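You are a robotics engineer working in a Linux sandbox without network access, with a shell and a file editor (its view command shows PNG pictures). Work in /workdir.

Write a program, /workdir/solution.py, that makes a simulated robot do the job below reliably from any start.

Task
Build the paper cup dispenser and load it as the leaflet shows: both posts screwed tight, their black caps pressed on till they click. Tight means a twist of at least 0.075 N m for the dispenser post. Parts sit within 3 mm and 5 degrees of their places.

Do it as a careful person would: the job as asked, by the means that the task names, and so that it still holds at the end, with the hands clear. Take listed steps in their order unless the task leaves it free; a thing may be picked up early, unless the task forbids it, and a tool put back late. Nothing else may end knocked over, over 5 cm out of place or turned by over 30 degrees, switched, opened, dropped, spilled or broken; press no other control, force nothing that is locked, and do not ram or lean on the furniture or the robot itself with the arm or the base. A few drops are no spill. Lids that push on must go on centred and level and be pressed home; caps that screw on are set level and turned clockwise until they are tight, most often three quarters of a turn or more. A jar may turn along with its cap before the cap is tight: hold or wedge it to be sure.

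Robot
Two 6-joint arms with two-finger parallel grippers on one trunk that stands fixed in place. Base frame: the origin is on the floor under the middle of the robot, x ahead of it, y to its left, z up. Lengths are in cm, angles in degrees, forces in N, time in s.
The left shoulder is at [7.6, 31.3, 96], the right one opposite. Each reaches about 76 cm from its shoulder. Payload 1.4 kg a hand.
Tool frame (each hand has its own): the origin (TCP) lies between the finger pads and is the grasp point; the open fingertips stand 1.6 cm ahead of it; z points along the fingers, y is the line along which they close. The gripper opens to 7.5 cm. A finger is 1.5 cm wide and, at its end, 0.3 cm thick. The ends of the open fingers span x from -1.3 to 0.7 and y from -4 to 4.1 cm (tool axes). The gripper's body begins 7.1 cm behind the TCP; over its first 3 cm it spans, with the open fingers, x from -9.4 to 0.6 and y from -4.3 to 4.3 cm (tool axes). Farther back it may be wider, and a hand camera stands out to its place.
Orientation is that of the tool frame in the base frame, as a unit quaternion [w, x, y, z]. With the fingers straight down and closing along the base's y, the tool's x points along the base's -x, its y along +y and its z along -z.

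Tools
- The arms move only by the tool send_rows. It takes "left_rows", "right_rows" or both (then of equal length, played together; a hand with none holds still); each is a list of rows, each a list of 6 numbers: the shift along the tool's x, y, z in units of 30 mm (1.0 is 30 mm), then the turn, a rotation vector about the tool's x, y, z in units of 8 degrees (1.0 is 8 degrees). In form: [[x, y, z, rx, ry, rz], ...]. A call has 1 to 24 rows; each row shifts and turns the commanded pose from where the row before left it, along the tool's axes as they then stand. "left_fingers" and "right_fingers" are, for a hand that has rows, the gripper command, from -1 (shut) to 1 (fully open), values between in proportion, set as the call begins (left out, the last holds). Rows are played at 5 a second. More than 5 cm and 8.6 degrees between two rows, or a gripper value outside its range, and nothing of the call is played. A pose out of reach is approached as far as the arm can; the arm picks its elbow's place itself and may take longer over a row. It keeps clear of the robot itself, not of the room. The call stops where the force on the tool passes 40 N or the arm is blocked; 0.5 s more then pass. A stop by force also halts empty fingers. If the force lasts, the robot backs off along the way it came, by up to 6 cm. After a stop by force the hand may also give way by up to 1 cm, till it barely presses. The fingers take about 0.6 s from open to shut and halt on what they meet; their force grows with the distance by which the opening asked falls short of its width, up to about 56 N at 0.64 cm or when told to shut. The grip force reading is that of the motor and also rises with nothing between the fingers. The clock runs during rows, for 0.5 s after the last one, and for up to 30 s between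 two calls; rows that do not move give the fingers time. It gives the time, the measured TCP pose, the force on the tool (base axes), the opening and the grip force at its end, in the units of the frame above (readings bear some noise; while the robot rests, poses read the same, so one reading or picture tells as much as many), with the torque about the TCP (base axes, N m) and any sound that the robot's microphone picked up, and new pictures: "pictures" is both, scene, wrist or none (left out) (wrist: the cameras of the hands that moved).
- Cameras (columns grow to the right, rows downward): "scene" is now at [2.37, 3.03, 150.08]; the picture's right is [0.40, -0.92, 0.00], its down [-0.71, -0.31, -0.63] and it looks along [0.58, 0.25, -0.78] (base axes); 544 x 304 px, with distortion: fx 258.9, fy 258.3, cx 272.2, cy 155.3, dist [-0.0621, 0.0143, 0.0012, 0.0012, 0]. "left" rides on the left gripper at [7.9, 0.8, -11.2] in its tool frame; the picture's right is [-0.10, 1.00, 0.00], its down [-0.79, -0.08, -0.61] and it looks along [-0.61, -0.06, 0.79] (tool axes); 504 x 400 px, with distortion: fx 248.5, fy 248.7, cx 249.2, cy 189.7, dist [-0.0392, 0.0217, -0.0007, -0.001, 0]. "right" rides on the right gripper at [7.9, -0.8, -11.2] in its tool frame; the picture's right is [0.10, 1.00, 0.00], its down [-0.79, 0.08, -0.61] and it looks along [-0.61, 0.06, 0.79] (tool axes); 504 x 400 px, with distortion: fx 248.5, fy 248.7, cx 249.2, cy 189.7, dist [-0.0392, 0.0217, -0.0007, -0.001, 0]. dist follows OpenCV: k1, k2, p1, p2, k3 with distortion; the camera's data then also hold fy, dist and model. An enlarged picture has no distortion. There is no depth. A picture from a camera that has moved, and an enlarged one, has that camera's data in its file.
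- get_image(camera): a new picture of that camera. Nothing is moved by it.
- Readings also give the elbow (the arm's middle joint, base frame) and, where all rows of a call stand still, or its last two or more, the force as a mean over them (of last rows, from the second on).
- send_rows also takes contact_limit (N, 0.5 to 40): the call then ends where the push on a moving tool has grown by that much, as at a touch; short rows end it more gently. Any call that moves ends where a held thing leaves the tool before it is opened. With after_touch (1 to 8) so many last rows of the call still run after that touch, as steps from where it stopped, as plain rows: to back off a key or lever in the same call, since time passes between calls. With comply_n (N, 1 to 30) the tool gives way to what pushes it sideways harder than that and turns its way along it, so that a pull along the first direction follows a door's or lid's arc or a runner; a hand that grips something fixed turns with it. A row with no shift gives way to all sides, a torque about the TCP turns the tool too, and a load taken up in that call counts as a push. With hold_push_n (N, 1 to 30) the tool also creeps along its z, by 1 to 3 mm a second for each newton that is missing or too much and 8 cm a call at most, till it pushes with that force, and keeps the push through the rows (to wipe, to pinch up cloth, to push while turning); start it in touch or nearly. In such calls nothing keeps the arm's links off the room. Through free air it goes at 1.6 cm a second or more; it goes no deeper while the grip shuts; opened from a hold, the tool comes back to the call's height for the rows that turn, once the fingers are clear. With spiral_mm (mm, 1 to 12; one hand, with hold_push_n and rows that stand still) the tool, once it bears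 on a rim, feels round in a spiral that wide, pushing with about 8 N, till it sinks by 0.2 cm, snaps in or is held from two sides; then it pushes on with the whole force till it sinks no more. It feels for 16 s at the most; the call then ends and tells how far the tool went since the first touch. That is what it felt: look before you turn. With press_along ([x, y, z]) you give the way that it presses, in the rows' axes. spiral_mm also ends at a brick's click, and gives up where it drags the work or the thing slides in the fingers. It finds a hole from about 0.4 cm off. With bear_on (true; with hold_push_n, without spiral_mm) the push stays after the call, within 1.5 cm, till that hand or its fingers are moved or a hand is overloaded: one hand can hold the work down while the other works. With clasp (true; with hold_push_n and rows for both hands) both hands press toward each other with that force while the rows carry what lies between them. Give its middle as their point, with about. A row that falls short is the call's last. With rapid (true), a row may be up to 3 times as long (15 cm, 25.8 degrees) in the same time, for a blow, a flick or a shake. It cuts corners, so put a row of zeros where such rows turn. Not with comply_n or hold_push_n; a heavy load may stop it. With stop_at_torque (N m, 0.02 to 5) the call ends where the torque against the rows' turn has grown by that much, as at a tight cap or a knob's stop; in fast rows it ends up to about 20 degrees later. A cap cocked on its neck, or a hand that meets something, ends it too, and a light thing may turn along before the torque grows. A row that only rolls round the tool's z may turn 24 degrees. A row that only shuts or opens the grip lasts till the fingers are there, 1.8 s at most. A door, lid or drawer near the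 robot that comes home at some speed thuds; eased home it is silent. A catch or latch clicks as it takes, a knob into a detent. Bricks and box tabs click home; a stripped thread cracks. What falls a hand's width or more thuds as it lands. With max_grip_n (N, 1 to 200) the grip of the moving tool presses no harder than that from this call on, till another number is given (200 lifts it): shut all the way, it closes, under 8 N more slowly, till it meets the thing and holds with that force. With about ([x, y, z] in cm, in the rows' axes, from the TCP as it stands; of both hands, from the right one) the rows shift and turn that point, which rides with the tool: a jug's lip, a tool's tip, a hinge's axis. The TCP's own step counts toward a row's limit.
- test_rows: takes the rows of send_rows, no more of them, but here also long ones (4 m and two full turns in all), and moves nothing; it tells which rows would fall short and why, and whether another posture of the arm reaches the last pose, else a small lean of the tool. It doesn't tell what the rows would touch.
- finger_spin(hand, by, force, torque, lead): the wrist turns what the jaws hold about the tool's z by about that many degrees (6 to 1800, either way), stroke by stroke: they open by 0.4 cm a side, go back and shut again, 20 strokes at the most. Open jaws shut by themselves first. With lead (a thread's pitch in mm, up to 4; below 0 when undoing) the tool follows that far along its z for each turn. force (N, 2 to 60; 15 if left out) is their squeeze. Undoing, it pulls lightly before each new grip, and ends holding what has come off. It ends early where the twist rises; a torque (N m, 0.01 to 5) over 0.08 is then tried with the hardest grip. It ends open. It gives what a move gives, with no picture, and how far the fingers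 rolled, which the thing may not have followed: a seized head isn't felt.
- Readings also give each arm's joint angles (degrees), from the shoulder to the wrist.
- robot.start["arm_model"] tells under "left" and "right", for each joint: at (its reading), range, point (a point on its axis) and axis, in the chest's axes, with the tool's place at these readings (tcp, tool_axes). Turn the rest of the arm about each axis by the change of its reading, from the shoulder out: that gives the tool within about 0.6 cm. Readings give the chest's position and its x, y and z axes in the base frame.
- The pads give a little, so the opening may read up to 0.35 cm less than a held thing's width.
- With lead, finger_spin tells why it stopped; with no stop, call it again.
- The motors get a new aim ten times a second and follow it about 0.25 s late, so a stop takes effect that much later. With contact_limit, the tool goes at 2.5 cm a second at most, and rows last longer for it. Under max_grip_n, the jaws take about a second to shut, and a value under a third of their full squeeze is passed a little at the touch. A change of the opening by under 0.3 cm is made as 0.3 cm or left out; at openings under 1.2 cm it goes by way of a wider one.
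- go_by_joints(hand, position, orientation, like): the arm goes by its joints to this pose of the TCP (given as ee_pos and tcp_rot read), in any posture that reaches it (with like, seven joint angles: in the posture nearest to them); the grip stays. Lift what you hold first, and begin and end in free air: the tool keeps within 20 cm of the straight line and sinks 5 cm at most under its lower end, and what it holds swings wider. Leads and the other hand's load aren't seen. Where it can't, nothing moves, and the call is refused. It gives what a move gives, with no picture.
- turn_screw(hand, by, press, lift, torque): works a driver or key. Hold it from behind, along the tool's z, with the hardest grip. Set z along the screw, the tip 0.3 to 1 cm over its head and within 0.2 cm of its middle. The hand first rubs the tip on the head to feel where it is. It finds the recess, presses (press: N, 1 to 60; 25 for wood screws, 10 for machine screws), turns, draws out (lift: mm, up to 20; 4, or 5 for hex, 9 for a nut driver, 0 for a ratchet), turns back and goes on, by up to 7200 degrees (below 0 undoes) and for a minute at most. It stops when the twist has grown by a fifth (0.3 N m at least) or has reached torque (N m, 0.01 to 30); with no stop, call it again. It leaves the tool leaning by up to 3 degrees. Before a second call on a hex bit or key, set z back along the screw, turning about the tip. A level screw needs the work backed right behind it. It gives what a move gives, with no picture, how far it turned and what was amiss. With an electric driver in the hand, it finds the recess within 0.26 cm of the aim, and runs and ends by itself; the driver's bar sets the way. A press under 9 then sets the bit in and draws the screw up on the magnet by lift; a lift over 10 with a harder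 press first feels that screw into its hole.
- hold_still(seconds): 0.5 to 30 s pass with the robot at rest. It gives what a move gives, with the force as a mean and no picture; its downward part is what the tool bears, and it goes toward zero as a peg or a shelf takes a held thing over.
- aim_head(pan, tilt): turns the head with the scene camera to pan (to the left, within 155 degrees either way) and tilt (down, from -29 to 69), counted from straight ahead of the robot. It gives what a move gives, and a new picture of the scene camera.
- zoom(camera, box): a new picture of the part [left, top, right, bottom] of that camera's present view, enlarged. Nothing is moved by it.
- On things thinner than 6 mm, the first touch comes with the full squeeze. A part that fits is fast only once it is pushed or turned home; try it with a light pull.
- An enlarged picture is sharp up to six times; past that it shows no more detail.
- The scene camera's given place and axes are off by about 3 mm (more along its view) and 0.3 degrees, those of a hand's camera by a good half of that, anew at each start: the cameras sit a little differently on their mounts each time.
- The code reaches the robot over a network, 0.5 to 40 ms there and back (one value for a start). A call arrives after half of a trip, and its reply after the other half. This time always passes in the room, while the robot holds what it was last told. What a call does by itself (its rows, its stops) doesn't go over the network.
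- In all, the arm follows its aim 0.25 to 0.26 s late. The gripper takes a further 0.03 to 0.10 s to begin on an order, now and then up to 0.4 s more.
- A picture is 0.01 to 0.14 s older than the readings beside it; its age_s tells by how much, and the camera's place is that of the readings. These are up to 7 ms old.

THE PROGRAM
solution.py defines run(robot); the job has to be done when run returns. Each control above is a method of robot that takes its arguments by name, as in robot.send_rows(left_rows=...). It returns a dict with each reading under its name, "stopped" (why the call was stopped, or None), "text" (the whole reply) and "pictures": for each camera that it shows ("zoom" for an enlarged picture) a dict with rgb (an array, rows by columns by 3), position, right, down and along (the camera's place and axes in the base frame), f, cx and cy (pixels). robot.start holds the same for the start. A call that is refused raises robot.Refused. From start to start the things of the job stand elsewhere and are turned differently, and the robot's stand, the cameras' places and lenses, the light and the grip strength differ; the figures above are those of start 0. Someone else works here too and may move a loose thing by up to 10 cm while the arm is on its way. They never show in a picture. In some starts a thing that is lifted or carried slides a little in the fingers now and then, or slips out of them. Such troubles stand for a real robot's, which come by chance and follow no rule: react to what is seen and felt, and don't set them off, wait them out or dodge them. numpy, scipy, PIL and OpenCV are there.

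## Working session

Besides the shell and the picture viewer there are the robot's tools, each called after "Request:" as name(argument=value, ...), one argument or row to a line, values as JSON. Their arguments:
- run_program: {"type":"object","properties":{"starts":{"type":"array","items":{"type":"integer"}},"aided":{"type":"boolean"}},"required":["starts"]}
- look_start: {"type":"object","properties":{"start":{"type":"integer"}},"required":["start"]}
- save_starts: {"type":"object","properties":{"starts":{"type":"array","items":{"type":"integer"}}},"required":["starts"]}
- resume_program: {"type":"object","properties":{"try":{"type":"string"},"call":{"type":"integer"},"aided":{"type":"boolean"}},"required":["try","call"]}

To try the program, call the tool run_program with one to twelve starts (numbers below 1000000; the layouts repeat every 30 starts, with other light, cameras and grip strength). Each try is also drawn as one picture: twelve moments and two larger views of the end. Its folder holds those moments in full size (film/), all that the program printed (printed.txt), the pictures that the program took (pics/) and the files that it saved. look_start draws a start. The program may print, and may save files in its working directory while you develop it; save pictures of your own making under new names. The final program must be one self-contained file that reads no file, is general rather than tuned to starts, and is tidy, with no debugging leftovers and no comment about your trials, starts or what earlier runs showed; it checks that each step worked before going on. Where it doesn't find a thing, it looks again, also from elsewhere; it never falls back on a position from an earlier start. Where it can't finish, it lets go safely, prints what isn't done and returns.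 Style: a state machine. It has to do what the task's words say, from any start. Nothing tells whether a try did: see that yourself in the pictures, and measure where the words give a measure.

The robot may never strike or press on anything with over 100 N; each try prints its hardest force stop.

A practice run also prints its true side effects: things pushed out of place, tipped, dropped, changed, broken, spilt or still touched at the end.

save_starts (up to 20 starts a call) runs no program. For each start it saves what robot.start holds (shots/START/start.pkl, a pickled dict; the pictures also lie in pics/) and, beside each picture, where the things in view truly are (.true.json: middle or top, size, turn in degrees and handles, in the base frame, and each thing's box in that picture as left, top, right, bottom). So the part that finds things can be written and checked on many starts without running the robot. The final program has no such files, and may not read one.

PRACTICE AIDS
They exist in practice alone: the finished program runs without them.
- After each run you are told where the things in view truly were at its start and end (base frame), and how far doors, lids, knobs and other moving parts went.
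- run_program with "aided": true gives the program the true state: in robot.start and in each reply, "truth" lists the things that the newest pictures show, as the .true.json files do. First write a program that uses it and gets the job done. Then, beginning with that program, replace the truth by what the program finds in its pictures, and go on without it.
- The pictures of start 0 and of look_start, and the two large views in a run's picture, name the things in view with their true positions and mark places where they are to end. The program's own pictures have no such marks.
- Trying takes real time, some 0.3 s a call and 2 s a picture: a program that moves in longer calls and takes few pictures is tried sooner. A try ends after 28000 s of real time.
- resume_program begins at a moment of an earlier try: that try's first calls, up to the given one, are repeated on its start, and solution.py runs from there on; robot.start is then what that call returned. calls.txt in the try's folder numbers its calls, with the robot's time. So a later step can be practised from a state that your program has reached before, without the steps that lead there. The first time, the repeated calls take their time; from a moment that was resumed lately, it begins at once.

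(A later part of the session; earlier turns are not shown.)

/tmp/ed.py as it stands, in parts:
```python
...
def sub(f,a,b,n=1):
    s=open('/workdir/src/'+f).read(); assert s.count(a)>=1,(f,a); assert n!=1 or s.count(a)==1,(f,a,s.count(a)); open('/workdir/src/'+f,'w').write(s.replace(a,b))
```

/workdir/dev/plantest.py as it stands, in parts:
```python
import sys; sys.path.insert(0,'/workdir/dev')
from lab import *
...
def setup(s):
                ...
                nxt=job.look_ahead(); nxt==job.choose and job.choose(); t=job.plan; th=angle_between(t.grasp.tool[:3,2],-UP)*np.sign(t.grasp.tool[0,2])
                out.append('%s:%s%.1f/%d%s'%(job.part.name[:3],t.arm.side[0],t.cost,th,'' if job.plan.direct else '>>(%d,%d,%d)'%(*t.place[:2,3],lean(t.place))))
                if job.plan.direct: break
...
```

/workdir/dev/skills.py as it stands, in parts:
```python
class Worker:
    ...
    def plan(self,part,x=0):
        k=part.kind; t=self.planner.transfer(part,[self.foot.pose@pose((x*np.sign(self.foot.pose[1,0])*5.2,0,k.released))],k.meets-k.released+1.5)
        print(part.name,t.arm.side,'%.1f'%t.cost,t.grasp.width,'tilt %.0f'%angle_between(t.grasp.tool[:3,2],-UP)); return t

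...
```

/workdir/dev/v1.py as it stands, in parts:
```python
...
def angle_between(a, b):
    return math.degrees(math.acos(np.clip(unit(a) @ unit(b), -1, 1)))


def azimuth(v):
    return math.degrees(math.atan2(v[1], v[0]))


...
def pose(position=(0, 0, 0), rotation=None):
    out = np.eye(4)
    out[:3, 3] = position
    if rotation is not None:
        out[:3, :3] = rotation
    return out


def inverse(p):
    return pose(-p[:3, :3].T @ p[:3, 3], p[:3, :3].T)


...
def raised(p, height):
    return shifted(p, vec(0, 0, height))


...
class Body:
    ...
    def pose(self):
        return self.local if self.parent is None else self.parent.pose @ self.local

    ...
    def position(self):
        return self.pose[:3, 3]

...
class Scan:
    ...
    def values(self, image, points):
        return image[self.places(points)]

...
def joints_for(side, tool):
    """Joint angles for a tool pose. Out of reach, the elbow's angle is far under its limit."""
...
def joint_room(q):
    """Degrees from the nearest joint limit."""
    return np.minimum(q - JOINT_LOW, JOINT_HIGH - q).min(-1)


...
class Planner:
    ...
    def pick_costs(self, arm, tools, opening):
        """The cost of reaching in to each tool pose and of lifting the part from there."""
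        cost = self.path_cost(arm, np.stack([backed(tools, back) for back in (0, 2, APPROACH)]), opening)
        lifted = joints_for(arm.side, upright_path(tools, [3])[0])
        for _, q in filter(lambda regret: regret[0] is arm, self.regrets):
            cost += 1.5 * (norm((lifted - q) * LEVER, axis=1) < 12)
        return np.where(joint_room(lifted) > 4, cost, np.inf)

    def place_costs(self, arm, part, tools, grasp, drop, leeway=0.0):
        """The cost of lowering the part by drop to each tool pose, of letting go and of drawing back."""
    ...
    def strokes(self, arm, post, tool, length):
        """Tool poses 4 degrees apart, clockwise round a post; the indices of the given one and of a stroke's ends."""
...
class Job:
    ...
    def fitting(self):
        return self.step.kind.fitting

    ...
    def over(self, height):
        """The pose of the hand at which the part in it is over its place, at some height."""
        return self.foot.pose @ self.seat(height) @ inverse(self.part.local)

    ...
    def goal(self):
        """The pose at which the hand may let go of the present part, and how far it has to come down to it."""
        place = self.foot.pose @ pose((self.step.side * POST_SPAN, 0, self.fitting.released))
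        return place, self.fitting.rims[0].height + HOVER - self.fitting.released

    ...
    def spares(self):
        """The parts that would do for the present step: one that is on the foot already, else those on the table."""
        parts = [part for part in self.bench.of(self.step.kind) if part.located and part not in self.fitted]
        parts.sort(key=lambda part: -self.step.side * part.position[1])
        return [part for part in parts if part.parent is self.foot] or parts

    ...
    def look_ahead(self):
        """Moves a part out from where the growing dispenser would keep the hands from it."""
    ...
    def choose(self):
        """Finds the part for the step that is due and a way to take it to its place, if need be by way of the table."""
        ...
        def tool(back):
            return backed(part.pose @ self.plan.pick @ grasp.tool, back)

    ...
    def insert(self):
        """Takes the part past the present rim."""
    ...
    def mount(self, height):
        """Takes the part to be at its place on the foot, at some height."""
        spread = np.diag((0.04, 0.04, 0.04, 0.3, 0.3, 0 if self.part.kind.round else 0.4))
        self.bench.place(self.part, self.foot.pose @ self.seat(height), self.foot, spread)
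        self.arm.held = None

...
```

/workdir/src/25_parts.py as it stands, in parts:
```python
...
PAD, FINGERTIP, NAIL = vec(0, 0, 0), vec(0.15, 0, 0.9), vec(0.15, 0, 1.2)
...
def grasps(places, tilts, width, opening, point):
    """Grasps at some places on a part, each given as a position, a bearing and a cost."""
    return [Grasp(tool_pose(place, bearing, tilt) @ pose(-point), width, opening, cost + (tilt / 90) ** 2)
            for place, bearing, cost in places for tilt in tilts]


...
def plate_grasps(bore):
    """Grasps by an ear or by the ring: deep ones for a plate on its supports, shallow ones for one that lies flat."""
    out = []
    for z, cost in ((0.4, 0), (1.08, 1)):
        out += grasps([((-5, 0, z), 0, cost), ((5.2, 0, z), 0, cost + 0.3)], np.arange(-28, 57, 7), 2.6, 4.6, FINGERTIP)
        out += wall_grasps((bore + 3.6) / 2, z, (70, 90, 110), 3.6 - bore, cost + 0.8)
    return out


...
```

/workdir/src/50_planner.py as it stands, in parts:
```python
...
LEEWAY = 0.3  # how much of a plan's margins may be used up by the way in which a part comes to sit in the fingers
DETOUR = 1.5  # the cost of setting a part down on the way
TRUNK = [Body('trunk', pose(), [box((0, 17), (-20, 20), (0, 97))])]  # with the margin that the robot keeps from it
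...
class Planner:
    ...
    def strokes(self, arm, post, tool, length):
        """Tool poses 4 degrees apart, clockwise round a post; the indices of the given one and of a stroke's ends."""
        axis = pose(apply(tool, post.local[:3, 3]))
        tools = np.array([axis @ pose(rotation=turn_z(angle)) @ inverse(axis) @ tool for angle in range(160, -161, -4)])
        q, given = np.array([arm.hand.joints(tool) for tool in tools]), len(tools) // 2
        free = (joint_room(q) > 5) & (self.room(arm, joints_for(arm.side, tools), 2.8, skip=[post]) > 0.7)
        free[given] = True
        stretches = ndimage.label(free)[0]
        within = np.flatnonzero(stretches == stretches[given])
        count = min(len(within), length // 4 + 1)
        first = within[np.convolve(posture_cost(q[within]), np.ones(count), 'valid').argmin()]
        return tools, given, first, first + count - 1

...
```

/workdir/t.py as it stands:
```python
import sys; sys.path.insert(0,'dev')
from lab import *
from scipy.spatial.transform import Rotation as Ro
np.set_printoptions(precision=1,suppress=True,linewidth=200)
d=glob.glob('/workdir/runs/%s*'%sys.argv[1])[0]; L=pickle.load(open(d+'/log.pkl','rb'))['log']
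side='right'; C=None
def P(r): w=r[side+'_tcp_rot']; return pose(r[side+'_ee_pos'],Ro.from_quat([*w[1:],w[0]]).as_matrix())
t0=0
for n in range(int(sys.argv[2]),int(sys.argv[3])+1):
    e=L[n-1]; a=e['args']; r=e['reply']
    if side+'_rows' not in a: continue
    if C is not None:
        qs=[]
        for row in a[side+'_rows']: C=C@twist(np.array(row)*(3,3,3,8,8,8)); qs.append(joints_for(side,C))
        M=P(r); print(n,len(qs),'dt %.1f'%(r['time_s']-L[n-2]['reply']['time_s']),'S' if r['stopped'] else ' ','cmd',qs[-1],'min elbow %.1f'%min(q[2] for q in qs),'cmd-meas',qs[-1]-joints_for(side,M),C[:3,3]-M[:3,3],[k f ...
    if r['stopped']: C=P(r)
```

```bash
cd /workdir; python t.py 031_start304 186 212; python t.py 028_start219 191 225
```

```text
205 5 dt 1.5   cmd [40.3 63.6 33.7 66.6 26.8 58.9] min elbow 33.7 cmd-meas [-0.3  1.3 -1.7  0.7  0.4  0.1] [ 0.2  0.  -0.4] []
206 2 dt 0.9   cmd [40.6 63.6 33.7 65.9 26.8 58.9] min elbow 33.7 cmd-meas [-0.1 -0.2  0.5 -1.6  0.3  0. ] [0.4 0.3 0.1] []
207 2 dt 1.0   cmd [40.7 62.2 33.8 65.4 26.8 58.9] min elbow 33.7 cmd-meas [-0.  -1.7  2.9 -2.8  0.2 -0.1] [0.3 0.3 0.3] []
208 21 dt 2.0 S cmd [ 47.9  62.7  34.9  64.8 -22.9 -63.1] min elbow 33.6 cmd-meas [   6.8    3.5   -7.1    6.1  -46.5 -112.1] [ 0.3  0.5 -0.1] []
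209 4 dt 1.4   cmd [40.4 64.  32.6 66.8 26.8 58.9] min elbow 32.6 cmd-meas [-0.1  2.  -4.3  1.4 -0.   0.3] [0.6 0.4 0.2] []
210 2 dt 0.9   cmd [40.7 62.4 32.9 65.6 26.8 58.9] min elbow 32.8 cmd-meas [ 0.  -0.5 -1.5 -1.2 -0.1  0.2] [0.9 0.7 1.4] []
211 2 dt 1.0   cmd [40.7 62.2 32.9 64.9 26.8 59.1] min elbow 32.9 cmd-meas [ 0.1 -0.6 -1.9 -0.3 -0.2  0.2] [0.7 0.6 1.6] []
212 21 dt 3.3 S cmd [ 47.9  63.1  32.6  65.4 -23.3 -63. ] min elbow 32.6 cmd-meas [   6.7    7.1  -16.1   12.7  -45.9 -105.8] [0.8 0.8 0.8] []
213 5 dt 1.6   cmd [40.3 64.  32.4 67.  26.8 58.9] min elbow 32.4 cmd-meas [-0.3  0.7 -0.3  0.6 -0.1  0.3] [ 0.  -0.4 -0.6] []
214 2 dt 1.0   cmd [40.3 64.2 32.4 67.5 26.3 58.9] min elbow 32.4 cmd-meas [-0.3  0.   0.8 -0.4 -0.2  0.5] [ 0.2 -0.3 -0.4] []
215 20 dt 6.5   cmd [ 48.   62.1  36.5  64.8 -22.9 -63. ] min elbow 32.3 cmd-meas [ 0.1 -0.5  1.9 -0.8 -0.2 -0.7] [-0.2 -0.2 -0.5] []
216 18 dt 4.4   cmd [40.3 63.5 33.4 66.8 26.8 59. ] min elbow 33.4 cmd-meas [-0.3  0.4  0.9  0.   0.4  0.3] [-0.2 -0.3 -0.8] []
217 2 dt 0.9   cmd [40.3 63.9 33.4 67.1 27.  59. ] min elbow 33.4 cmd-meas [-0.2 -0.3  1.5 -0.7  0.4  0.2] [-0.1 -0.2 -0.4] []
218 20 dt 1.9 S cmd [ 48.   61.8  37.7  64.3 -22.5 -63.2] min elbow 33.3 cmd-meas [   7.     2.2   -5.6    5.5  -46.6 -112.1] [0.2 0.5 0.4] []
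219 4 dt 1.3   cmd [40.5 63.4 33.3 66.4 27.1 58.9] min elbow 33.3 cmd-meas [-0.2  2.6 -4.2  2.5  0.3  0.4] [ 0.2  0.  -0.4] []
220 20 dt 6.2   cmd [ 48.1  64.1  32.9  66.6 -22.8 -62.9] min elbow 32.9 cmd-meas [ 0.2  2.6 -2.3  1.7  0.5 -0.5] [-0.5  0.1 -1.5] []
221 18 dt 4.2   cmd [40.4 65.8 28.9 69.1 27.  59. ] min elbow 28.9 cmd-meas [-0.3  2.6 -2.3  2.1  0.6  0.4] [-0.2 -0.4 -1.4] []
222 2 dt 1.0   cmd [40.4 66.6 29.  69.9 27.  59. ] min elbow 29.0 cmd-meas [-0.3  1.6 -1.6  0.7  0.3  0.3] [ 0.1 -0.1 -0.7] []
223 2 dt 0.9   cmd [40.4 65.3 28.9 69.2 27.  59. ] min elbow 28.9 cmd-meas [-0.2  0.4 -1.4  0.7  0.3  0.4] [0.2 0.  0.4] []
224 20 dt 1.9 S cmd [ 48.   63.5  34.9  66.  -22.5 -63. ] min elbow 28.7 cmd-meas [   7.1    3.5   -7.4    6.3  -47.1 -113.3] [ 0.1  0.5 -0. ] []
225 4 dt 1.3   cmd [40.5 63.8 33.7 66.7 27.  59.1] min elbow 33.7 cmd-meas [-0.2  1.5 -2.2  1.1  0.4  0.3] [ 0.2 -0.  -0.3] []
```

```bash
cd /workdir; cat > dev/stroketest.py <<'E'
import sys; sys.path.insert(0,'/workdir/dev')
from plantest import *
for s in (map(int,sys.argv[1:]) if sys.argv[1:] else range(30)):
    job=setup(s); out=[]
    for st in STEPS[:2]:
        while 1:
            nxt=job.look_ahead(); nxt==job.choose and job.choose(); t=job.plan; th=angle_between(t.grasp.tool[:3,2],-UP)*np.sign(t.grasp.tool[0,2])
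            if job.plan.direct: break
            job.part.put(raised(t.place,-0.05))
        arm,post=t.arm,job.part
        post.parent=arm.hand; post.local=inverse(t.grasp.tool)
        arm.hand.joints=lambda T,arm=arm:joints_for(arm.side,T)
        tools,at,first,last=job.planner.strokes(arm,post,job.over(1.5),STROKE)
        q=joints_for(arm.side,tools); e=q[:,2]; ok=joint_room(q)>5
        out.append('%s%.1f t%d z%.0f len %d el %.0f/%.0f/%.0f [45:%d 42:%d]'%(arm.side[0],t.cost,th,t.grasp.tool[2,3],4*(last-first),e[first],e[first:last+1].max(),e[last],4*((e>45)&ok).sum()-4,4*((e>42)&ok).sum()-4))
        job.mount(st.kind.fitting.seat); job.fitted.append(job.part)
    print(s,job.foot.position[:2].round(),' | '.join(out),flush=True)
E
OMP_NUM_THREADS=1 timeout 560 python dev/stroketest.py
```

```text
0 [55. 16.] l0.2 t42 z12 len 120 el 78/104/78 [45:168 42:168] | r0.3 t49 z12 len 72 el 36/59/35 [45:56 42:60]
1 [50.  6.] l0.1 t27 z12 len 120 el 69/85/68 [45:176 42:184] | r0.1 t27 z12 len 120 el 47/70/48 [45:120 42:128]
2 [53. 13.] l0.2 t34 z12 len 120 el 79/100/81 [45:184 42:184] | r0.2 t42 z12 len 84 el 34/61/35 [45:68 42:68]
3 [50. -2.] l0.1 t27 z12 len 120 el 56/76/57 [45:144 42:148] | r0.1 t27 z12 len 120 el 64/81/62 [45:156 42:164]
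4 [50.  8.] l0.1 t27 z12 len 120 el 72/87/71 [45:188 42:188] | r0.1 t27 z12 len 112 el 37/62/36 [45:92 42:96]
5 [44.  3.] l0.1 t27 z12 len 120 el 84/98/85 [45:208 42:208] | r0.1 t27 z12 len 120 el 79/92/77 [45:196 42:196]
6 [41. 11.] l0.1 t27 z12 len 120 el 106/118/107 [45:204 42:204] | r0.1 t27 z12 len 120 el 64/82/64 [45:160 42:168]
7 [48.  6.] l0.1 t27 z12 len 120 el 68/86/70 [45:180 42:180] | r0.1 t27 z12 len 120 el 60/79/61 [45:152 42:160]
8 [53.  2.] l0.2 t34 z12 len 120 el 69/90/66 [45:156 42:160] | r0.2 t34 z12 len 116 el 37/71/37 [45:100 42:108]
9 [48. 13.] l0.1 t27 z12 len 120 el 84/98/83 [45:208 42:208] | r0.1 t27 z12 len 104 el 35/58/35 [45:80 42:88]
10 [44.  4.] l0.1 t27 z12 len 120 el 99/111/98 [45:208 42:208] | r0.1 t27 z12 len 120 el 63/80/62 [45:160 42:164]
11 [48. 11.] l0.1 t27 z12 len 120 el 90/102/88 [45:208 42:208] | r0.2 t34 z12 len 112 el 35/68/36 [45:96 42:100]
12 [52.  7.] l0.1 t27 z12 len 120 el 59/77/57 [45:144 42:152] | r0.2 t34 z12 len 120 el 44/75/40 [45:112 42:116]
13 [50.  3.] l0.1 t27 z12 len 120 el 74/89/73 [45:192 42:192] | r0.1 t27 z12 len 120 el 49/71/49 [45:120 42:128]
14 [54.  4.] l0.1 t27 z12 len 120 el 58/78/60 [45:148 42:152] | r0.2 t34 z12 len 96 el 37/63/38 [45:80 42:88]
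15 [52.  3.] l0.2 t34 z12 len 120 el 69/91/67 [45:156 42:160] | r0.2 t34 z12 len 120 el 53/80/53 [45:128 42:128]
16 [51.  7.] l0.2 t34 z12 len 120 el 80/99/77 [45:180 42:180] | r0.1 t27 z12 len 100 el 35/57/33 [45:72 42:80]
17 [42.  3.] l0.1 t27 z12 len 120 el 99/111/99 [45:208 42:208] | r0.1 t27 z12 len 120 el 79/93/79 [45:200 42:200]
18 [47. -6.] l0.1 t27 z12 len 120 el 57/76/57 [45:144 42:148] | r0.1 t27 z12 len 120 el 84/98/85 [45:208 42:208]
19 [54.  3.] l0.1 t27 z12 len 120 el 53/73/50 [45:132 42:136] | r0.2 t34 z12 len 112 el 39/70/38 [45:96 42:104]
20 [50. 12.] l0.1 t27 z12 len 120 el 70/87/70 [45:184 42:184] | r0.1 t27 z12 len 104 el 33/58/35 [45:80 42:88]
21 [45.  8.] l0.1 t27 z12 len 120 el 93/106/93 [45:208 42:208] | r0.1 t27 z12 len 120 el 56/76/57 [45:144 42:148]
22 [50.  2.] l0.1 t27 z12 len 120 el 59/78/59 [45:152 42:152] | r0.1 t27 z12 len 120 el 62/80/61 [45:156 42:160]
23 [42.  4.] l0.1 t27 z12 len 120 el 90/103/90 [45:208 42:208] | r0.1 t27 z12 len 120 el 83/97/84 [45:208 42:208]
24 [47. 13.] l0.1 t27 z12 len 120 el 93/106/94 [45:208 42:208] | r0.1 t27 z12 len 92 el 35/55/36 [45:68 42:76]
25 [42. -1.] l0.1 t27 z12 len 120 el 90/103/90 [45:208 42:208] | r0.1 t27 z12 len 120 el 84/98/84 [45:208 42:208]
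26 [44. 15.] l0.1 t27 z12 len 120 el 103/115/103 [45:208 42:208] | r0.1 t27 z12 len 92 el 35/55/37 [45:68 42:76]
27 [51. -6.] l0.2 t34 z12 len 120 el 46/76/44 [45:116 42:120] | r0.2 t34 z12 len 120 el 73/94/71 [45:164 42:172]
28 [52.  4.] l0.2 t34 z12 len 120 el 69/91/67 [45:156 42:160] | r0.2 t34 z12 len 120 el 52/78/47 [45:124 42:124]
29 [50. 12.] l0.1 t27 z12 len 120 el 81/95/81 [45:200 42:200] | r0.2 t34 z12 len 88 el 34/58/35 [45:64 42:72]
```

```bash
cd /workdir; grep -h "PICK.*plate" runs/02[5-9]*/trace.txt runs/031*/trace.txt | sed -e 's/  */ /g; s/\[ /[/g; s/^\[[^]]*\] PICK //' | awk '{$1=$1};1' | sed -e 's/ cost.*//; s/ left//; s/ right//' | sort | uniq -c | sort -k2 | cut -c1-100; grep -H "SETBACK" runs/02[7-9]*/trace.txt runs/031*/trace.txt | sed -e 's/runs.//; s/.trace.txt//' | cut -c1-170
```

```text
      6 blue plate w 1.0 at [-0.8 3.04 1.27] tilt -28
      1 blue plate w 1.0 at [0.8 3.04 1.27] tilt 28
      4 blue plate w 2.6 at [-4.96 0. 1.31] tilt 7
      2 blue plate w 2.6 at [-5.07 0. 1.31] tilt 14
      7 blue plate w 2.6 at [-5.18 0. 1.29] tilt 21
      6 blue plate w 2.6 at [-5.29 0. 1.27] tilt 28
      8 blue plate w 2.6 at [-5.39 0. 1.22] tilt 35
      3 blue plate w 2.6 at [-5.49 0. 1.17] tilt 42
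      1 blue plate w 2.6 at [-5.58 0. 1.1 ] tilt 49
      1 blue plate w 2.6 at [4.91 0. 1.27] tilt 28
      2 white plate w 2.6 at [-4.64 0. 1.92] tilt -14
     12 white plate w 2.6 at [-4.85 0. 1.98] tilt 0
      1 white plate w 2.6 at [-4.96 0. 1.99] tilt 7
      1 white plate w 2.6 at [-5.07 0. 1.31] tilt 14
      1 white plate w 2.6 at [-5.07 0. 1.99] tilt 14
      2 white plate w 2.6 at [-5.18 0. 1.29] tilt 21
      3 white plate w 2.6 at [-5.18 0. 1.97] tilt 21
      3 white plate w 2.6 at [-5.29 0. 1.27] tilt 28
      5 white plate w 2.6 at [-5.29 0. 1.95] tilt 28
      4 white plate w 2.6 at [-5.39 0. 1.22] tilt 35
      1 white plate w 2.6 at [-5.39 0. 1.9 ] tilt 35
      3 white plate w 2.6 at [-5.49 0. 1.17] tilt 42
      1 white plate w 2.6 at [-5.49 0. 1.85] tilt 42
      1 white plate w 2.6 at [-5.58 0. 1.78] tilt 49
      3 white plate w 2.6 at [4.54 0. 1.71] tilt 56
      3 white plate w 2.6 at [4.62 0. 1.1 ] tilt 49
      1 white plate w 2.6 at [4.71 0. 1.17] tilt 42
      4 white plate w 2.6 at [4.81 0. 1.22] tilt 35
      1 white plate w 2.6 at [5.35 0. 1.98] tilt 0
      2 white plate w 2.6 at [5.75 0. 1.8 ] tilt -28
027_start182:[438 750s] SETBACK in carry tube the tube has slid in the fingers
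027_start182:[502 810s] SETBACK in inspect tube the tube does not sit right
027_start182:[515 827s] SETBACK in pick tube the tube is not where it was
027_start182:[542 831s] SETBACK in choose tube no way to take the tube to its place
027_start183:[474 693s] SETBACK in redirect white plate no way to put the white plate down
027_start183:[482 699s] SETBACK in redirect white plate no way to put the white plate down
027_start183:[489 699s] SETBACK in redirect white plate no way to put the white plate down
027_start183:[496 699s] SETBACK in redirect white plate no way to put the white plate down
027_start191:[317 563s] SETBACK in pick collar the collar is not where it was
027_start195:[347 570s] SETBACK in lift collar the collar is not in the fingers
027_start195:[453 656s] SETBACK in carry tube the tube has slid in the fingers
027_start195:[464 669s] SETBACK in carry tube the tube has slid in the fingers
027_start195:[474 680s] SETBACK in carry tube the tube has slid in the fingers
027_start195:[485 693s] SETBACK in carry tube the tube has slid in the fingers
028_start212:[58 78s] SETBACK in carry post the post has slid in the fingers
028_start212:[630 908s] SETBACK in pick cap the cap is not in the fingers
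028_start212:[801 1014s] SETBACK in choose cap the cap is not to be seen
028_start212:[865 1064s] SETBACK in choose cap no way to take the cap to its place
028_start212:[874 1064s] SETBACK in choose cap no way to take the cap to its place
028_start212:[883 1064s] SETBACK in choose cap no way to take the cap to its place
028_start220:[614 843s] SETBACK in pick cap the hand does not get to the cap
028_start220:[638 866s] SETBACK in pick cap the hand does not get to the cap
028_start220:[678 900s] SETBACK in pick cap the hand does not get to the cap
028_start220:[701 930s] SETBACK in pick cap the hand does not get to the cap
028_start225:[61 80s] SETBACK in carry post the post has slid in the fingers
028_start225:[362 604s] SETBACK in lift collar the collar is not in the fingers
028_start225:[818 1008s] SETBACK in pick lid the lid is not where it was
029_start250:[314 548s] SETBACK in pick collar the collar is not where it was
029_start256:[159 277s] SETBACK in carry post a move was stopped in row 4 (right hand): the held thing left the tool
029_start256:[470 675s] SETBACK in pick tube the tube is not where it was
029_start256:[739 904s] SETBACK in inspect cap the cap has not clicked
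029_start258:[638 844s] SETBACK in pick cap the cap is not where it was
029_start259:[361 598s] SETBACK in pick collar the collar is not in the fingers
029_start259:[381 618s] SETBACK in pick collar the collar is not in the fingers
029_start259:[425 662s] SETBACK in align collar the collar is not in the fingers
029_start259:[503 735s] SETBACK in pick tube the tube is not where it was
031_start308:[243 451s] SETBACK in screw post the post is not in the fingers
031_start308:[558 802s] SETBACK in set_down white plate a move was stopped in row 8 (right hand): the held thing left the tool
031_start308:[750 972s] SETBACK in inspect cap the cap has not clicked
031_start327:[503 714s] SETBACK in pick white plate the white plate is not in the fingers
031_start327:[545 751s] SETBACK in set_down white plate the right arm did not get there
```

```bash
cd /workdir; sed -i "s/out.append('%s:%s%.1f\/%d%s'%(job.part.name\[:3\],/out.append('%s:%s%.1f\/%d%s'%(job.part.name[:3]+('' if job.part.kind.round else '(%.0f,%.0f)'%tuple(t.grasp.tool[:2,3])),/" dev/plantest.py; (OMP_NUM_THREADS=1 timeout 570 python dev/plantest.py $(seq 0 2 29) > o1.txt 2>&1 &); OMP_NUM_THREADS=1 timeout 570 python dev/plantest.py $(seq 1 2 29) > o2.txt 2>&1; sleep 20; cat o1.txt o2.txt | sort -n | sed -e 's/pos:[lr]0...[0-9]* //g' | cut -c1-260
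```

```text
0 [55. 16.] blu(-1,3):l2.0/-27 col:l1.1/-42 tub:l0.5/56 whi(5,0):l4.8/56 cap:l0.6/21 cap:l0.6/27 cup:r0.7/70 lid:l0.5/27 40s
1 [50.  6.] blu(-1,3):l2.0/-27 col:r1.1/49 tub:l0.1/21 whi(-5,0):r0.9/34 cap:l0.6/21 cap:l1.9/27 cup:r0.3/49 lid:l0.5/27 2s
2 [53. 13.] blu(-5,0):l1.4/34 col:l1.1/-42 tub:l0.5/49 whi(-5,0):r6.0/0>>(35,6,0) whi(6,0):l3.2/-21 cap:l2.5/77 cap:l0.6/27 cup:r0.5/63 lid:l0.6/34 6s
3 [50. -2.] blu(-5,0):l1.1/34 col:l1.0/-42 tub:l0.5/49 whi(-5,0):r2.4/34 cap:l0.6/27 cap:r1.9/63 cup:r0.2/42 lid:r0.5/27 2s
4 [50.  8.] blu(-1,3):l1.9/-27 col:l1.1/-42 tub:l1.1/-42 whi(-5,0):r2.4/34 cap:l0.6/21 cap:l0.6/27 cup:l0.2/42 lid:l0.6/34 2s
5 [44.  3.] blu(-5,0):l1.3/21 col:l0.8/6 tub:l0.1/27 whi(-5,0):r1.3/14 cap:l1.4/-14 cap:r0.6/21 cup:l1.3/56 lid:r0.5/27 2s
6 [41. 11.] blu(-5,0):l0.7/6 col:l0.7/0 tub:l0.1/14 whi(-5,0):r1.4/21 cap:l1.4/6 cap:l7.0/-84>>(35,0,90) cap:r2.1/70 cup:r0.2/42 lid:l0.3/14 11s
7 [48.  6.] blu(-1,3):l2.1/-27 col:l1.2/-49 tub:l0.3/49 whi(-5,0):r0.8/27 cap:l0.6/21 cap:l0.6/21 cup:l0.2/42 lid:r0.6/34 2s
8 [53.  2.] blu(-5,0):l0.8/27 col:l1.0/-42 tub:l1.8/-42 whi(-5,0):r5.4/0>>(38,3,0) whi(-5,0):l2.1/27 cap:l3.4/-49 cap:r3.5/-49 cup:r0.3/49 lid:r0.7/42 4s
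9 [48. 13.] blu(-1,3):l2.0/0 col:l0.8/6 tub:l0.3/42 whi(-5,0):r0.9/34 cap:l4.0/-70 cap:l0.5/14 cup:r0.4/56 lid:l0.5/27 2s
10 [44.  4.] blu(-5,0):l0.4/6 col:l0.7/6 tub:l0.2/42 whi(-5,0):r4.8/0>>(30,3,0) whi(-5,0):l1.9/14 cap:l0.7/6 cap:r3.4/77 cup:r0.2/34 lid:r0.5/27 7s
11 [48. 11.] blu(-5,0):l0.8/14 col:l0.7/6 tub:l1.2/-42 whi(-5,0):r5.4/0>>(33,9,0) whi(-5,0):l2.1/21 cap:l0.4/14 cap:r2.0/63 cup:l0.2/42 lid:l0.5/27 6s
12 [52.  7.] blu(-1,3):l2.0/-27 col:l1.2/-49 tub:l0.3/49 whi(-5,0):r1.1/42 cap:l0.6/27 cap:l0.7/27 cup:r0.4/56 lid:l0.7/42 2s
13 [50.  3.] blu(-5,0):l0.8/21 col:l1.0/-42 tub:l0.2/34 whi(-5,0):r5.3/0>>(33,0,0) whi(-5,0):l2.4/21 cap:l0.6/21 cap:r0.6/27 cup:r0.4/56 lid:l0.6/34 5s
14 [54.  4.] blu(-5,0):l1.0/34 col:l1.0/-42 tub:l0.4/49 whi(-5,0):r5.7/-6>>(41,0,0) whi(-5,0):l2.3/34 cap:l0.6/27 cap:l0.8/42 cup:r0.4/56 lid:r0.7/42 5s
15 [52.  3.] blu(-5,0):l1.5/42 col:l1.1/-42 tub:l0.6/56 whi(-5,0):r1.4/42 cap:l0.6/27 cap:l0.7/34 cup:r0.4/56 lid:r0.7/42 2s
17 [42.  3.] blu(-5,0):l0.5/6 col:l0.7/6 tub:l0.1/27 whi(-5,0):r1.3/21 cap:r0.6/27 cap:l0.6/21 cup:r0.2/34 lid:r0.4/21 2s
19 [54.  3.] blu(-5,0):l1.5/42 col:l1.0/-42 tub:l0.6/49 whi(-5,0):r6.2/0>>(40,0,0) whi(-5,0):l2.9/42 cap:l0.6/27 **the cap is not to be seen cup:r0.4/56 lid:r0.7/42 7s
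21 [45.  8.] blu(-5,0):l0.7/14 col:l0.7/6 tub:l0.0/14 whi(5,0):r2.4/49 cap:l0.5/14 cap:l0.6/21 cup:r0.2/42 lid:l0.4/21 2s
23 [42.  4.] blu(-5,0):l1.1/21 col:l0.8/6 tub:l0.1/14 whi(5,0):r1.2/34 cap:l0.6/27 cap:l6.8/-84>>(35,-6,90) cap:r2.2/70 cup:r0.2/34 lid:r0.5/27 13s
25 [42. -1.] blu(-5,0):l0.5/14 col:l0.7/6 tub:l0.1/27 whi(6,0):r1.5/-14 cap:l1.2/-14 cap:r0.6/14 cup:r0.1/27 lid:r0.4/21 2s
27 [51. -6.] blu(-5,0):l1.2/42 col:l1.0/-42 tub:l0.6/56 whi(5,0):r2.6/49 cap:l0.7/34 cap:r0.6/21 cup:r0.2/42 lid:r0.5/27 2s
29 [50. 12.] blu(-5,0):l1.2/27 col:l1.0/14 tub:l0.1/27 whi(-5,0):l1.5/27 cap:l0.5/14 cap:l6.8/-91>>(37,5,90) cap:r2.1/70 cup:r1.1/84 lid:l0.4/21 8s
```

```bash
cd /workdir; pgrep -fa plantest; cat o1.txt | tail -8 | cut -c1-250; cat runs/030_start327/printed.txt; cat runs/030_start308/printed.txt; tail -60 runs/030_start327/calls.txt | cut -c1-150 | grep -v zoom | tail -30
```

```text
14 [54.  4.] pos:l0.1/27 pos:r0.2/34 blu(-5,0):l1.0/34 col:l1.0/-42 tub:l0.4/49 whi(-5,0):r5.7/-6>>(41,0,0) whi(-5,0):l2.3/34 cap:l0.6/27 cap:l0.8/42 cup:r0.4/56 lid:r0.7/42 5s
16 [51.  7.] pos:l0.2/34 pos:r0.1/27 blu(-5,0):l1.0/27 col:l1.0/-42 tub:l0.9/63 whi(-5,0):r5.6/0>>(34,0,0) whi(-5,0):l2.6/27 cap:l3.5/-63 cap:r0.7/34 cup:r0.3/49 lid:l0.7/42 5s
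18 [47. -6.] pos:l0.1/27 pos:r0.1/27 blu(-5,0):l1.2/34 col:r1.0/42 tub:l2.1/-56 whi(-5,0):r0.9/21 cap:r0.6/27 cap:l7.3/-70>>(40,5,90) cap:r2.5/77 cup:r0.3/49 lid:r0.4/21 10s
20 [50. 12.] pos:l0.1/27 pos:r0.1/27 blu(1,3):l2.2/27 col:l1.1/-14 tub:l0.3/34 whi(-5,0):r0.8/34 cap:l0.6/21 cap:l0.6/21 cup:l0.3/49 lid:l0.5/27 2s
22 [50.  2.] pos:l0.1/27 pos:r0.1/27 blu(-1,3):l2.0/-27 col:l1.1/-42 tub:l0.1/27 whi(-5,0):r0.9/27 cap:l1.1/27 cap:r0.6/27 cup:r0.3/49 lid:r0.6/34 2s
24 [47. 13.] cup:l6.3/-98>>(39,2,90) pos:l0.1/27 pos:r0.1/27 blu(-5,0):l1.0/14 col:l0.7/6 tub:l0.1/14 whi(-5,0):r1.7/42 cap:l0.5/14 cap:l0.6/21 cup:r1.2/84 lid:l0.4/21 7s
26 [44. 15.] pos:l0.1/27 pos:r0.1/27 blu(-5,0):l0.7/6 col:l0.7/0 tub:l0.2/34 whi(-5,0):l1.0/14 cap:l0.4/6 cap:l1.3/-14 cup:l0.2/34 lid:l0.3/14 2s
28 [52.  4.] pos:l0.2/34 pos:r0.2/34 blu(-1,3):l1.9/-27 **the collar is not to be seen tub:l0.1/27 whi(-5,0):r1.2/42 cap:l0.6/27 cap:l0.7/34 cup:r0.3/49 lid:l0.6/34 2s
Setback: the collar is not where it was.
Setback: the white plate is not in the fingers.
Setback: the white plate has slid in the fingers.
Setback: the white plate has slid in the fingers.
Setback: the white plate has slid in the fingers.
Setback: a move was stopped in row 19 (right hand): the arm was blocked.
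Setback: the white plate has slid in the fingers.
Setback: no way to put the white plate down.
Setback: the white plate has slid in the fingers.
Setback: the white plate has slid in the fingers.
Setback: no free way for the right arm.
Setback: no free way for the right arm.
Not done: white plate put on, left cap pressed on, right cap pressed on, cups loaded, lid pressed home.
Setback: the post does not sit right.
Setback: the post has slid in the fingers.
Setback: the post has slid in the fingers.
Setback: a move was stopped in row 23 (right hand): the arm was blocked.
Setback: the foot is not where it was.
Setback: a move was stopped in row 12 (right hand): the arm was blocked.
Setback: a move was stopped in row 10 (right hand): the arm was blocked.
Setback: the post has slid in the fingers.
Setback: a move was stopped in row 18 (right hand): the arm was blocked.
Not done: right post screwed tight, blue plate put on, collar put in, tube put in, white plate put on, left cap pressed on, right cap pressed on, cups loaded, lid pressed home.
701 905.6 s send_rows
702 906.5 s send_rows
703 907.5 s send_rows
704 908.5 s send_rows
705 909.6 s send_rows
706 910.5 s send_rows
707 915.9 s send_rows
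708 921.0 s send_rows
709 926.2 s send_rows
710 927.2 s send_rows
713 928.4 s send_rows
715 930.4 s send_rows
721 937.2 s send_rows
722 942.1 s send_rows
730 948.1 s send_rows
732 949.8 s send_rows
734 954.8 s send_rows
748 961.9 s send_rows
750 963.3 s send_rows
752 968.2 s send_rows
759 973.4 s send_rows
```

```bash
cd /workdir; cat dev/ed.py; cat > t.py <<'E'
import sys; sys.path.insert(0,'dev')
from ed import sub
sub('25_parts.py',"""        out += grasps([((-5, 0, z), 0, cost), ((5.2, 0, z), 0, cost + 0.3)], np.arange(-28, 57, 7), 2.6, 4.6, FINGERTIP)
""","""        out += grasps([((-5, 0, z), 0, cost)], np.arange(-28, 57, 7), 2.6, 4.6, FINGERTIP)
        for tilt in range(-28, 50, 7):  # by the far ear: the more the hand leans over the plate, the less it sees of it
            out += grasps([((5.2, 0, z), 0, cost + 0.3 + max(tilt - 35, 0) / 10)], [tilt], 2.6, 4.6, FINGERTIP)
""")
sub('50_planner.py',"""        free[given] = True
""","""        free &= q[:, 2] > min(BENT, q[given, 2] - 8)
        free[given] = True
""")
sub('50_planner.py',"""DETOUR = 1.5""","""BENT = 46  # the least angle of the elbow at which the arm moves steadily
DETOUR = 1.5""")
E
python t.py; OMP_NUM_THREADS=1 timeout 500 python dev/plantest.py 0 21 23 27 | sed -e 's/pos:[lr]0...[0-9]* //g' | cut -c1-260;  OMP_NUM_THREADS=1 timeout 200 python dev/stroketest.py 0 2 8 9 24 26 29
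```

```text
import re
def sub(f,a,b,n=1):
    s=open('/workdir/src/'+f).read(); assert s.count(a)>=1,(f,a); assert n!=1 or s.count(a)==1,(f,a,s.count(a)); open('/workdir/src/'+f,'w').write(s.replace(a,b))
0 [55. 16.] blu(-1,3):l2.0/-27 col:l1.1/-42 tub:l0.5/56 **no way to take the white plate to its place cap:l0.6/21 cap:l0.6/27 cup:r0.7/70 lid:l0.5/27 37s
21 [45.  8.] blu(-5,0):l0.7/14 col:l0.7/6 tub:l0.0/14 whi(5,0):r3.8/49 cap:l0.5/14 cap:l0.6/21 cup:r0.2/42 lid:l0.4/21 2s
23 [42.  4.] blu(-5,0):l1.1/21 col:l0.8/6 tub:l0.1/14 whi(5,0):r1.2/34 cap:l0.6/27 cap:l7.7/-84>>(32,2,90) cap:r2.4/77 cup:r0.2/34 lid:r0.5/27 14s
27 [51. -6.] blu(-5,0):l1.2/42 col:l1.0/-42 tub:l0.6/56 whi(-5,0):r2.8/42 cap:l0.7/34 cap:r0.6/21 cup:r0.2/42 lid:r0.5/27 2s
0 [55. 16.] l0.2 t42 z12 len 120 el 78/104/78 [45:168 42:168] | r0.3 t49 z12 len 56 el 47/59/46 [45:56 42:60]
2 [53. 13.] l0.2 t34 z12 len 120 el 79/100/81 [45:184 42:184] | r0.2 t42 z12 len 64 el 49/61/46 [45:68 42:68]
8 [53.  2.] l0.2 t34 z12 len 120 el 69/90/66 [45:156 42:160] | r0.2 t34 z12 len 100 el 48/71/48 [45:100 42:108]
9 [48. 13.] l0.1 t27 z12 len 120 el 84/98/83 [45:208 42:208] | r0.1 t27 z12 len 72 el 49/58/49 [45:80 42:88]
24 [47. 13.] l0.1 t27 z12 len 120 el 93/106/94 [45:208 42:208] | r0.1 t27 z12 len 60 el 48/55/48 [45:68 42:76]
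26 [44. 15.] l0.1 t27 z12 len 120 el 103/115/103 [45:208 42:208] | r0.1 t27 z12 len 64 el 48/55/46 [45:68 42:76]
29 [50. 12.] l0.1 t27 z12 len 120 el 81/95/81 [45:200 42:200] | r0.2 t34 z12 len 64 el 47/58/48 [45:64 42:72]
```

```bash
cd /workdir; cat > t.py <<'E'
import sys; sys.path.insert(0,'dev')
from plantest import *
job=setup(int(sys.argv[1]))
for st in STEPS[:5]:
    job.step=st; job.part=job.spares()[0]; job.mount(st.kind.fitting.seat); job.fitted.append(job.part)
job.step=st=STEPS[5]; part=job.part=job.spares()[0]; P=job.planner
print('foot',job.foot.position,azimuth(job.foot.pose[:3,0]),'plate',part.position,azimuth(part.pose[:3,0]))
target,drop=job.goal(); kind=part.kind
starts = np.array([part.pose @ side @ turned for side in kind.sides for turned in kind.turns]); ends = target @ np.array(kind.turns)
for arm in job.arms.values():
    for g in kind.grasps:
        a=P.pick_costs(arm,starts@g.tool,g.opening).min(); b=P.place_costs(arm,part,ends@g.tool,g,drop).min()
        if np.isfinite(b) or a<0.5: print(arm.side,g.tool[:3,3].round(1),'%d'%(angle_between(g.tool[:3,2],-UP)*np.sign(g.tool[0,2])),'%.1f pick %.1f place %.1f'%(g.cost,a,b))
E
OMP_NUM_THREADS=1 python t.py 0 | awk '$NF!="inf" || NR<2 || NR%4==0' | head -70
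```

```text
Traceback (most recent call last):
  File "/workdir/t.py", line 5, in <module>
    job.step=st; job.part=job.spares()[0]; job.mount(st.kind.fitting.seat); job.fitted.append(job.part)
                                           ~~~~~~~~~^^^^^^^^^^^^^^^^^^^^^^
  File "/workdir/dev/core.py", line 2354, in mount
    self.arm.held = None
    ^^^^^^^^
  File "/workdir/dev/core.py", line 1980, in arm
    return self.plan.arm
           ^^^^^^^^^^^^^
AttributeError: 'NoneType' object has no attribute 'arm'
```

```bash
cd /workdir; sed -i "s/^job=setup(int(sys.argv\[1\]))/job=setup(int(sys.argv[1])); job.plan=Transfer(0,None,job.arms['left'],None,None,None)/" t.py; OMP_NUM_THREADS=1 python t.py 0 | awk '$NF!="inf" || NR<2 || NR%4==0' | head -70
```

```text
foot [54.8 16.5 73. ] 90.0 plate [ 49.3 -14.   74.6] 0.0
left [4.6 0.  1.1] 49 2.0 pick inf place 2.8
left [-5.5  0.   1.8] 42 1.2 pick 0.4 place inf
left [0.6 3.2 1.8] 49 2.1 pick 0.1 place inf
left [1.7 2.8 1.7] -56 2.2 pick 0.2 place inf
left [-0.7  3.2  1.7] 56 2.2 pick 0.5 place inf
right [-5.1  0.   1.3] 14 0.0 pick 0.4 place inf
right [1.1 3.  1.3] -6 0.8 pick 0.4 place inf
right [-0.1  3.2  1.3] 0 0.8 pick 0.2 place inf
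right [-1.1  3.   1.3] 6 0.8 pick 0.3 place inf
right [-1.1  3.   1.3] -6 0.8 pick 0.3 place inf
right [-4.8  0.   2. ] 0 1.0 pick 0.0 place inf
right [-5.3  0.   1.9] 27 1.1 pick 0.1 place inf
right [5.1 0.  2. ] 14 1.3 pick 0.0 place inf
right [4.7 0.  1.8] 42 2.2 pick 0.1 place inf
right [0.9 3.1 2. ] 21 1.9 pick 0.2 place inf
right [0.6 3.2 1.8] 49 2.1 pick 0.4 place inf
right [1.2 3.  2. ] -14 1.8 pick 0.1 place inf
right [1.6 2.8 1.8] -42 2.0 pick 0.3 place inf
right [-0.1  3.2  2. ] 14 1.8 pick 0.0 place inf
right [-0.5  3.2  1.8] 42 2.0 pick 0.1 place inf
right [-0.   3.2  2. ] -6 1.8 pick 0.0 place inf
right [0.4 3.2 1.9] -34 2.0 pick 0.0 place inf
right [-1.   3.1  2. ] 0 1.8 pick 0.1 place inf
right [-1.4  2.9  1.9] 27 1.9 pick 0.0 place inf
right [-1.7  2.8  1.7] 56 2.2 pick 0.0 place inf
right [-0.9  3.1  2. ] -21 1.9 pick 0.0 place inf
right [-0.6  3.2  1.8] -49 2.1 pick 0.0 place inf
```

```bash
cd /workdir; python - <<'E'
import sys; sys.path.insert(0,'dev')
from ed import sub
sub('25_parts.py',"range(-28, 50, 7):  # by the far ear: the more the hand leans over the plate, the less it sees of it","range(-28, 57, 7):  # by the far ear: the more the hand leans over the plate, the less it sees of it")
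E
grep zoom runs/030_start327/calls.txt | awk '$1>480 && $1<700 {printf "%s(%s) ", $1,$2}'; cat dev/zs.py
```

```text
481(685.0) 482(685.0) 483(686.0) 484(686.1) 485(686.1) 488(694.4) 489(694.4) 491(695.8) 502(709.1) 503(709.1) 504(709.1) 505(709.2) 506(709.2) 507(709.2) 508(710.2) 509(710.2) 510(710.3) 511(710.3) 512(710.3) 513(710.4) 514(710.4) 515(710.4) 516(710.5) 517(710.5) 518(710.6) 519(710.6) 520(710.6) 521(710.7) 522(710.7) 523(710.8) 524(710.8) 525(720.1) 526(720.1) 527(720.1) 530(728.1) 531(728.1) 533(729.4) 542(737.3) 544(743.1) 545(743.7) 546(743.8) 547(744.0) 548(744.0) 550(749.4) 551(749.6) 552(749.6) 553(751.2) 556(761.8) 557(761.8) 558(761.8) 559(761.8) 560(761.9) 561(761.9) 563(766.5) 565(768.1) 567(772.8) 568(772.8) 569(772.9) 570(772.9) 571(772.9) 572(773.0) 574(778.0) 575(778.6) 576(778.7) 577(778.9) 578(779.0) 580(783.9) 581(784.1) 582(784.1) 584(786.6) 585(786.6) 592(792.5) 593(792.5) 600(798.8) 601(798.8) 622(830.5) 623(830.6) 625(831.8) 627(833.4) 628(833.4) 635(839.6) 636(839.6) 643(845.6) 644(845.6) 665(877.8) 666(877.9) 667(878.1) 668(878.2) 670(880.5) 672(882.2) 673(882.2) 674(882.4) 675(882.5) 682(889.8) 683(889.8) 690(895.7) 691(895.7) """zooms of a run without a log: zs.py RUN calls..."""
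import sys; sys.path.insert(0,'/workdir/dev')
from view import *
d=glob.glob('/workdir/runs/%s*'%sys.argv[1])[0]
ns=[int(l.split()[0]) for l in open(d+'/calls.txt') if l.split()[-1]=='zoom']
fs=sorted(glob.glob(d+'/pics/*_zoom.png'),key=lambda f:int(f.split('/')[-1].split('_')[0])); F=dict(zip(ns,fs))
ims=[cv2.imread(F[int(a)] if a.isdigit() else glob.glob(d+'/film/*_%s.png'%a)[0])[...,::-1] for a in sys.argv[2:]]
mont([cv2.resize((255*(i/255.)**0.75).astype(np.uint8),None,fx=480/i.shape[1],fy=480/i.shape[1],interpolation=cv2.INTER_AREA) for i in ims],labels=sys.argv[2:])
```

```bash
cd /workdir; python dev/zs.py 030_start327 531 542 544 546 551 552 563 565 584 585 600 601
```

```text
(no output)
```

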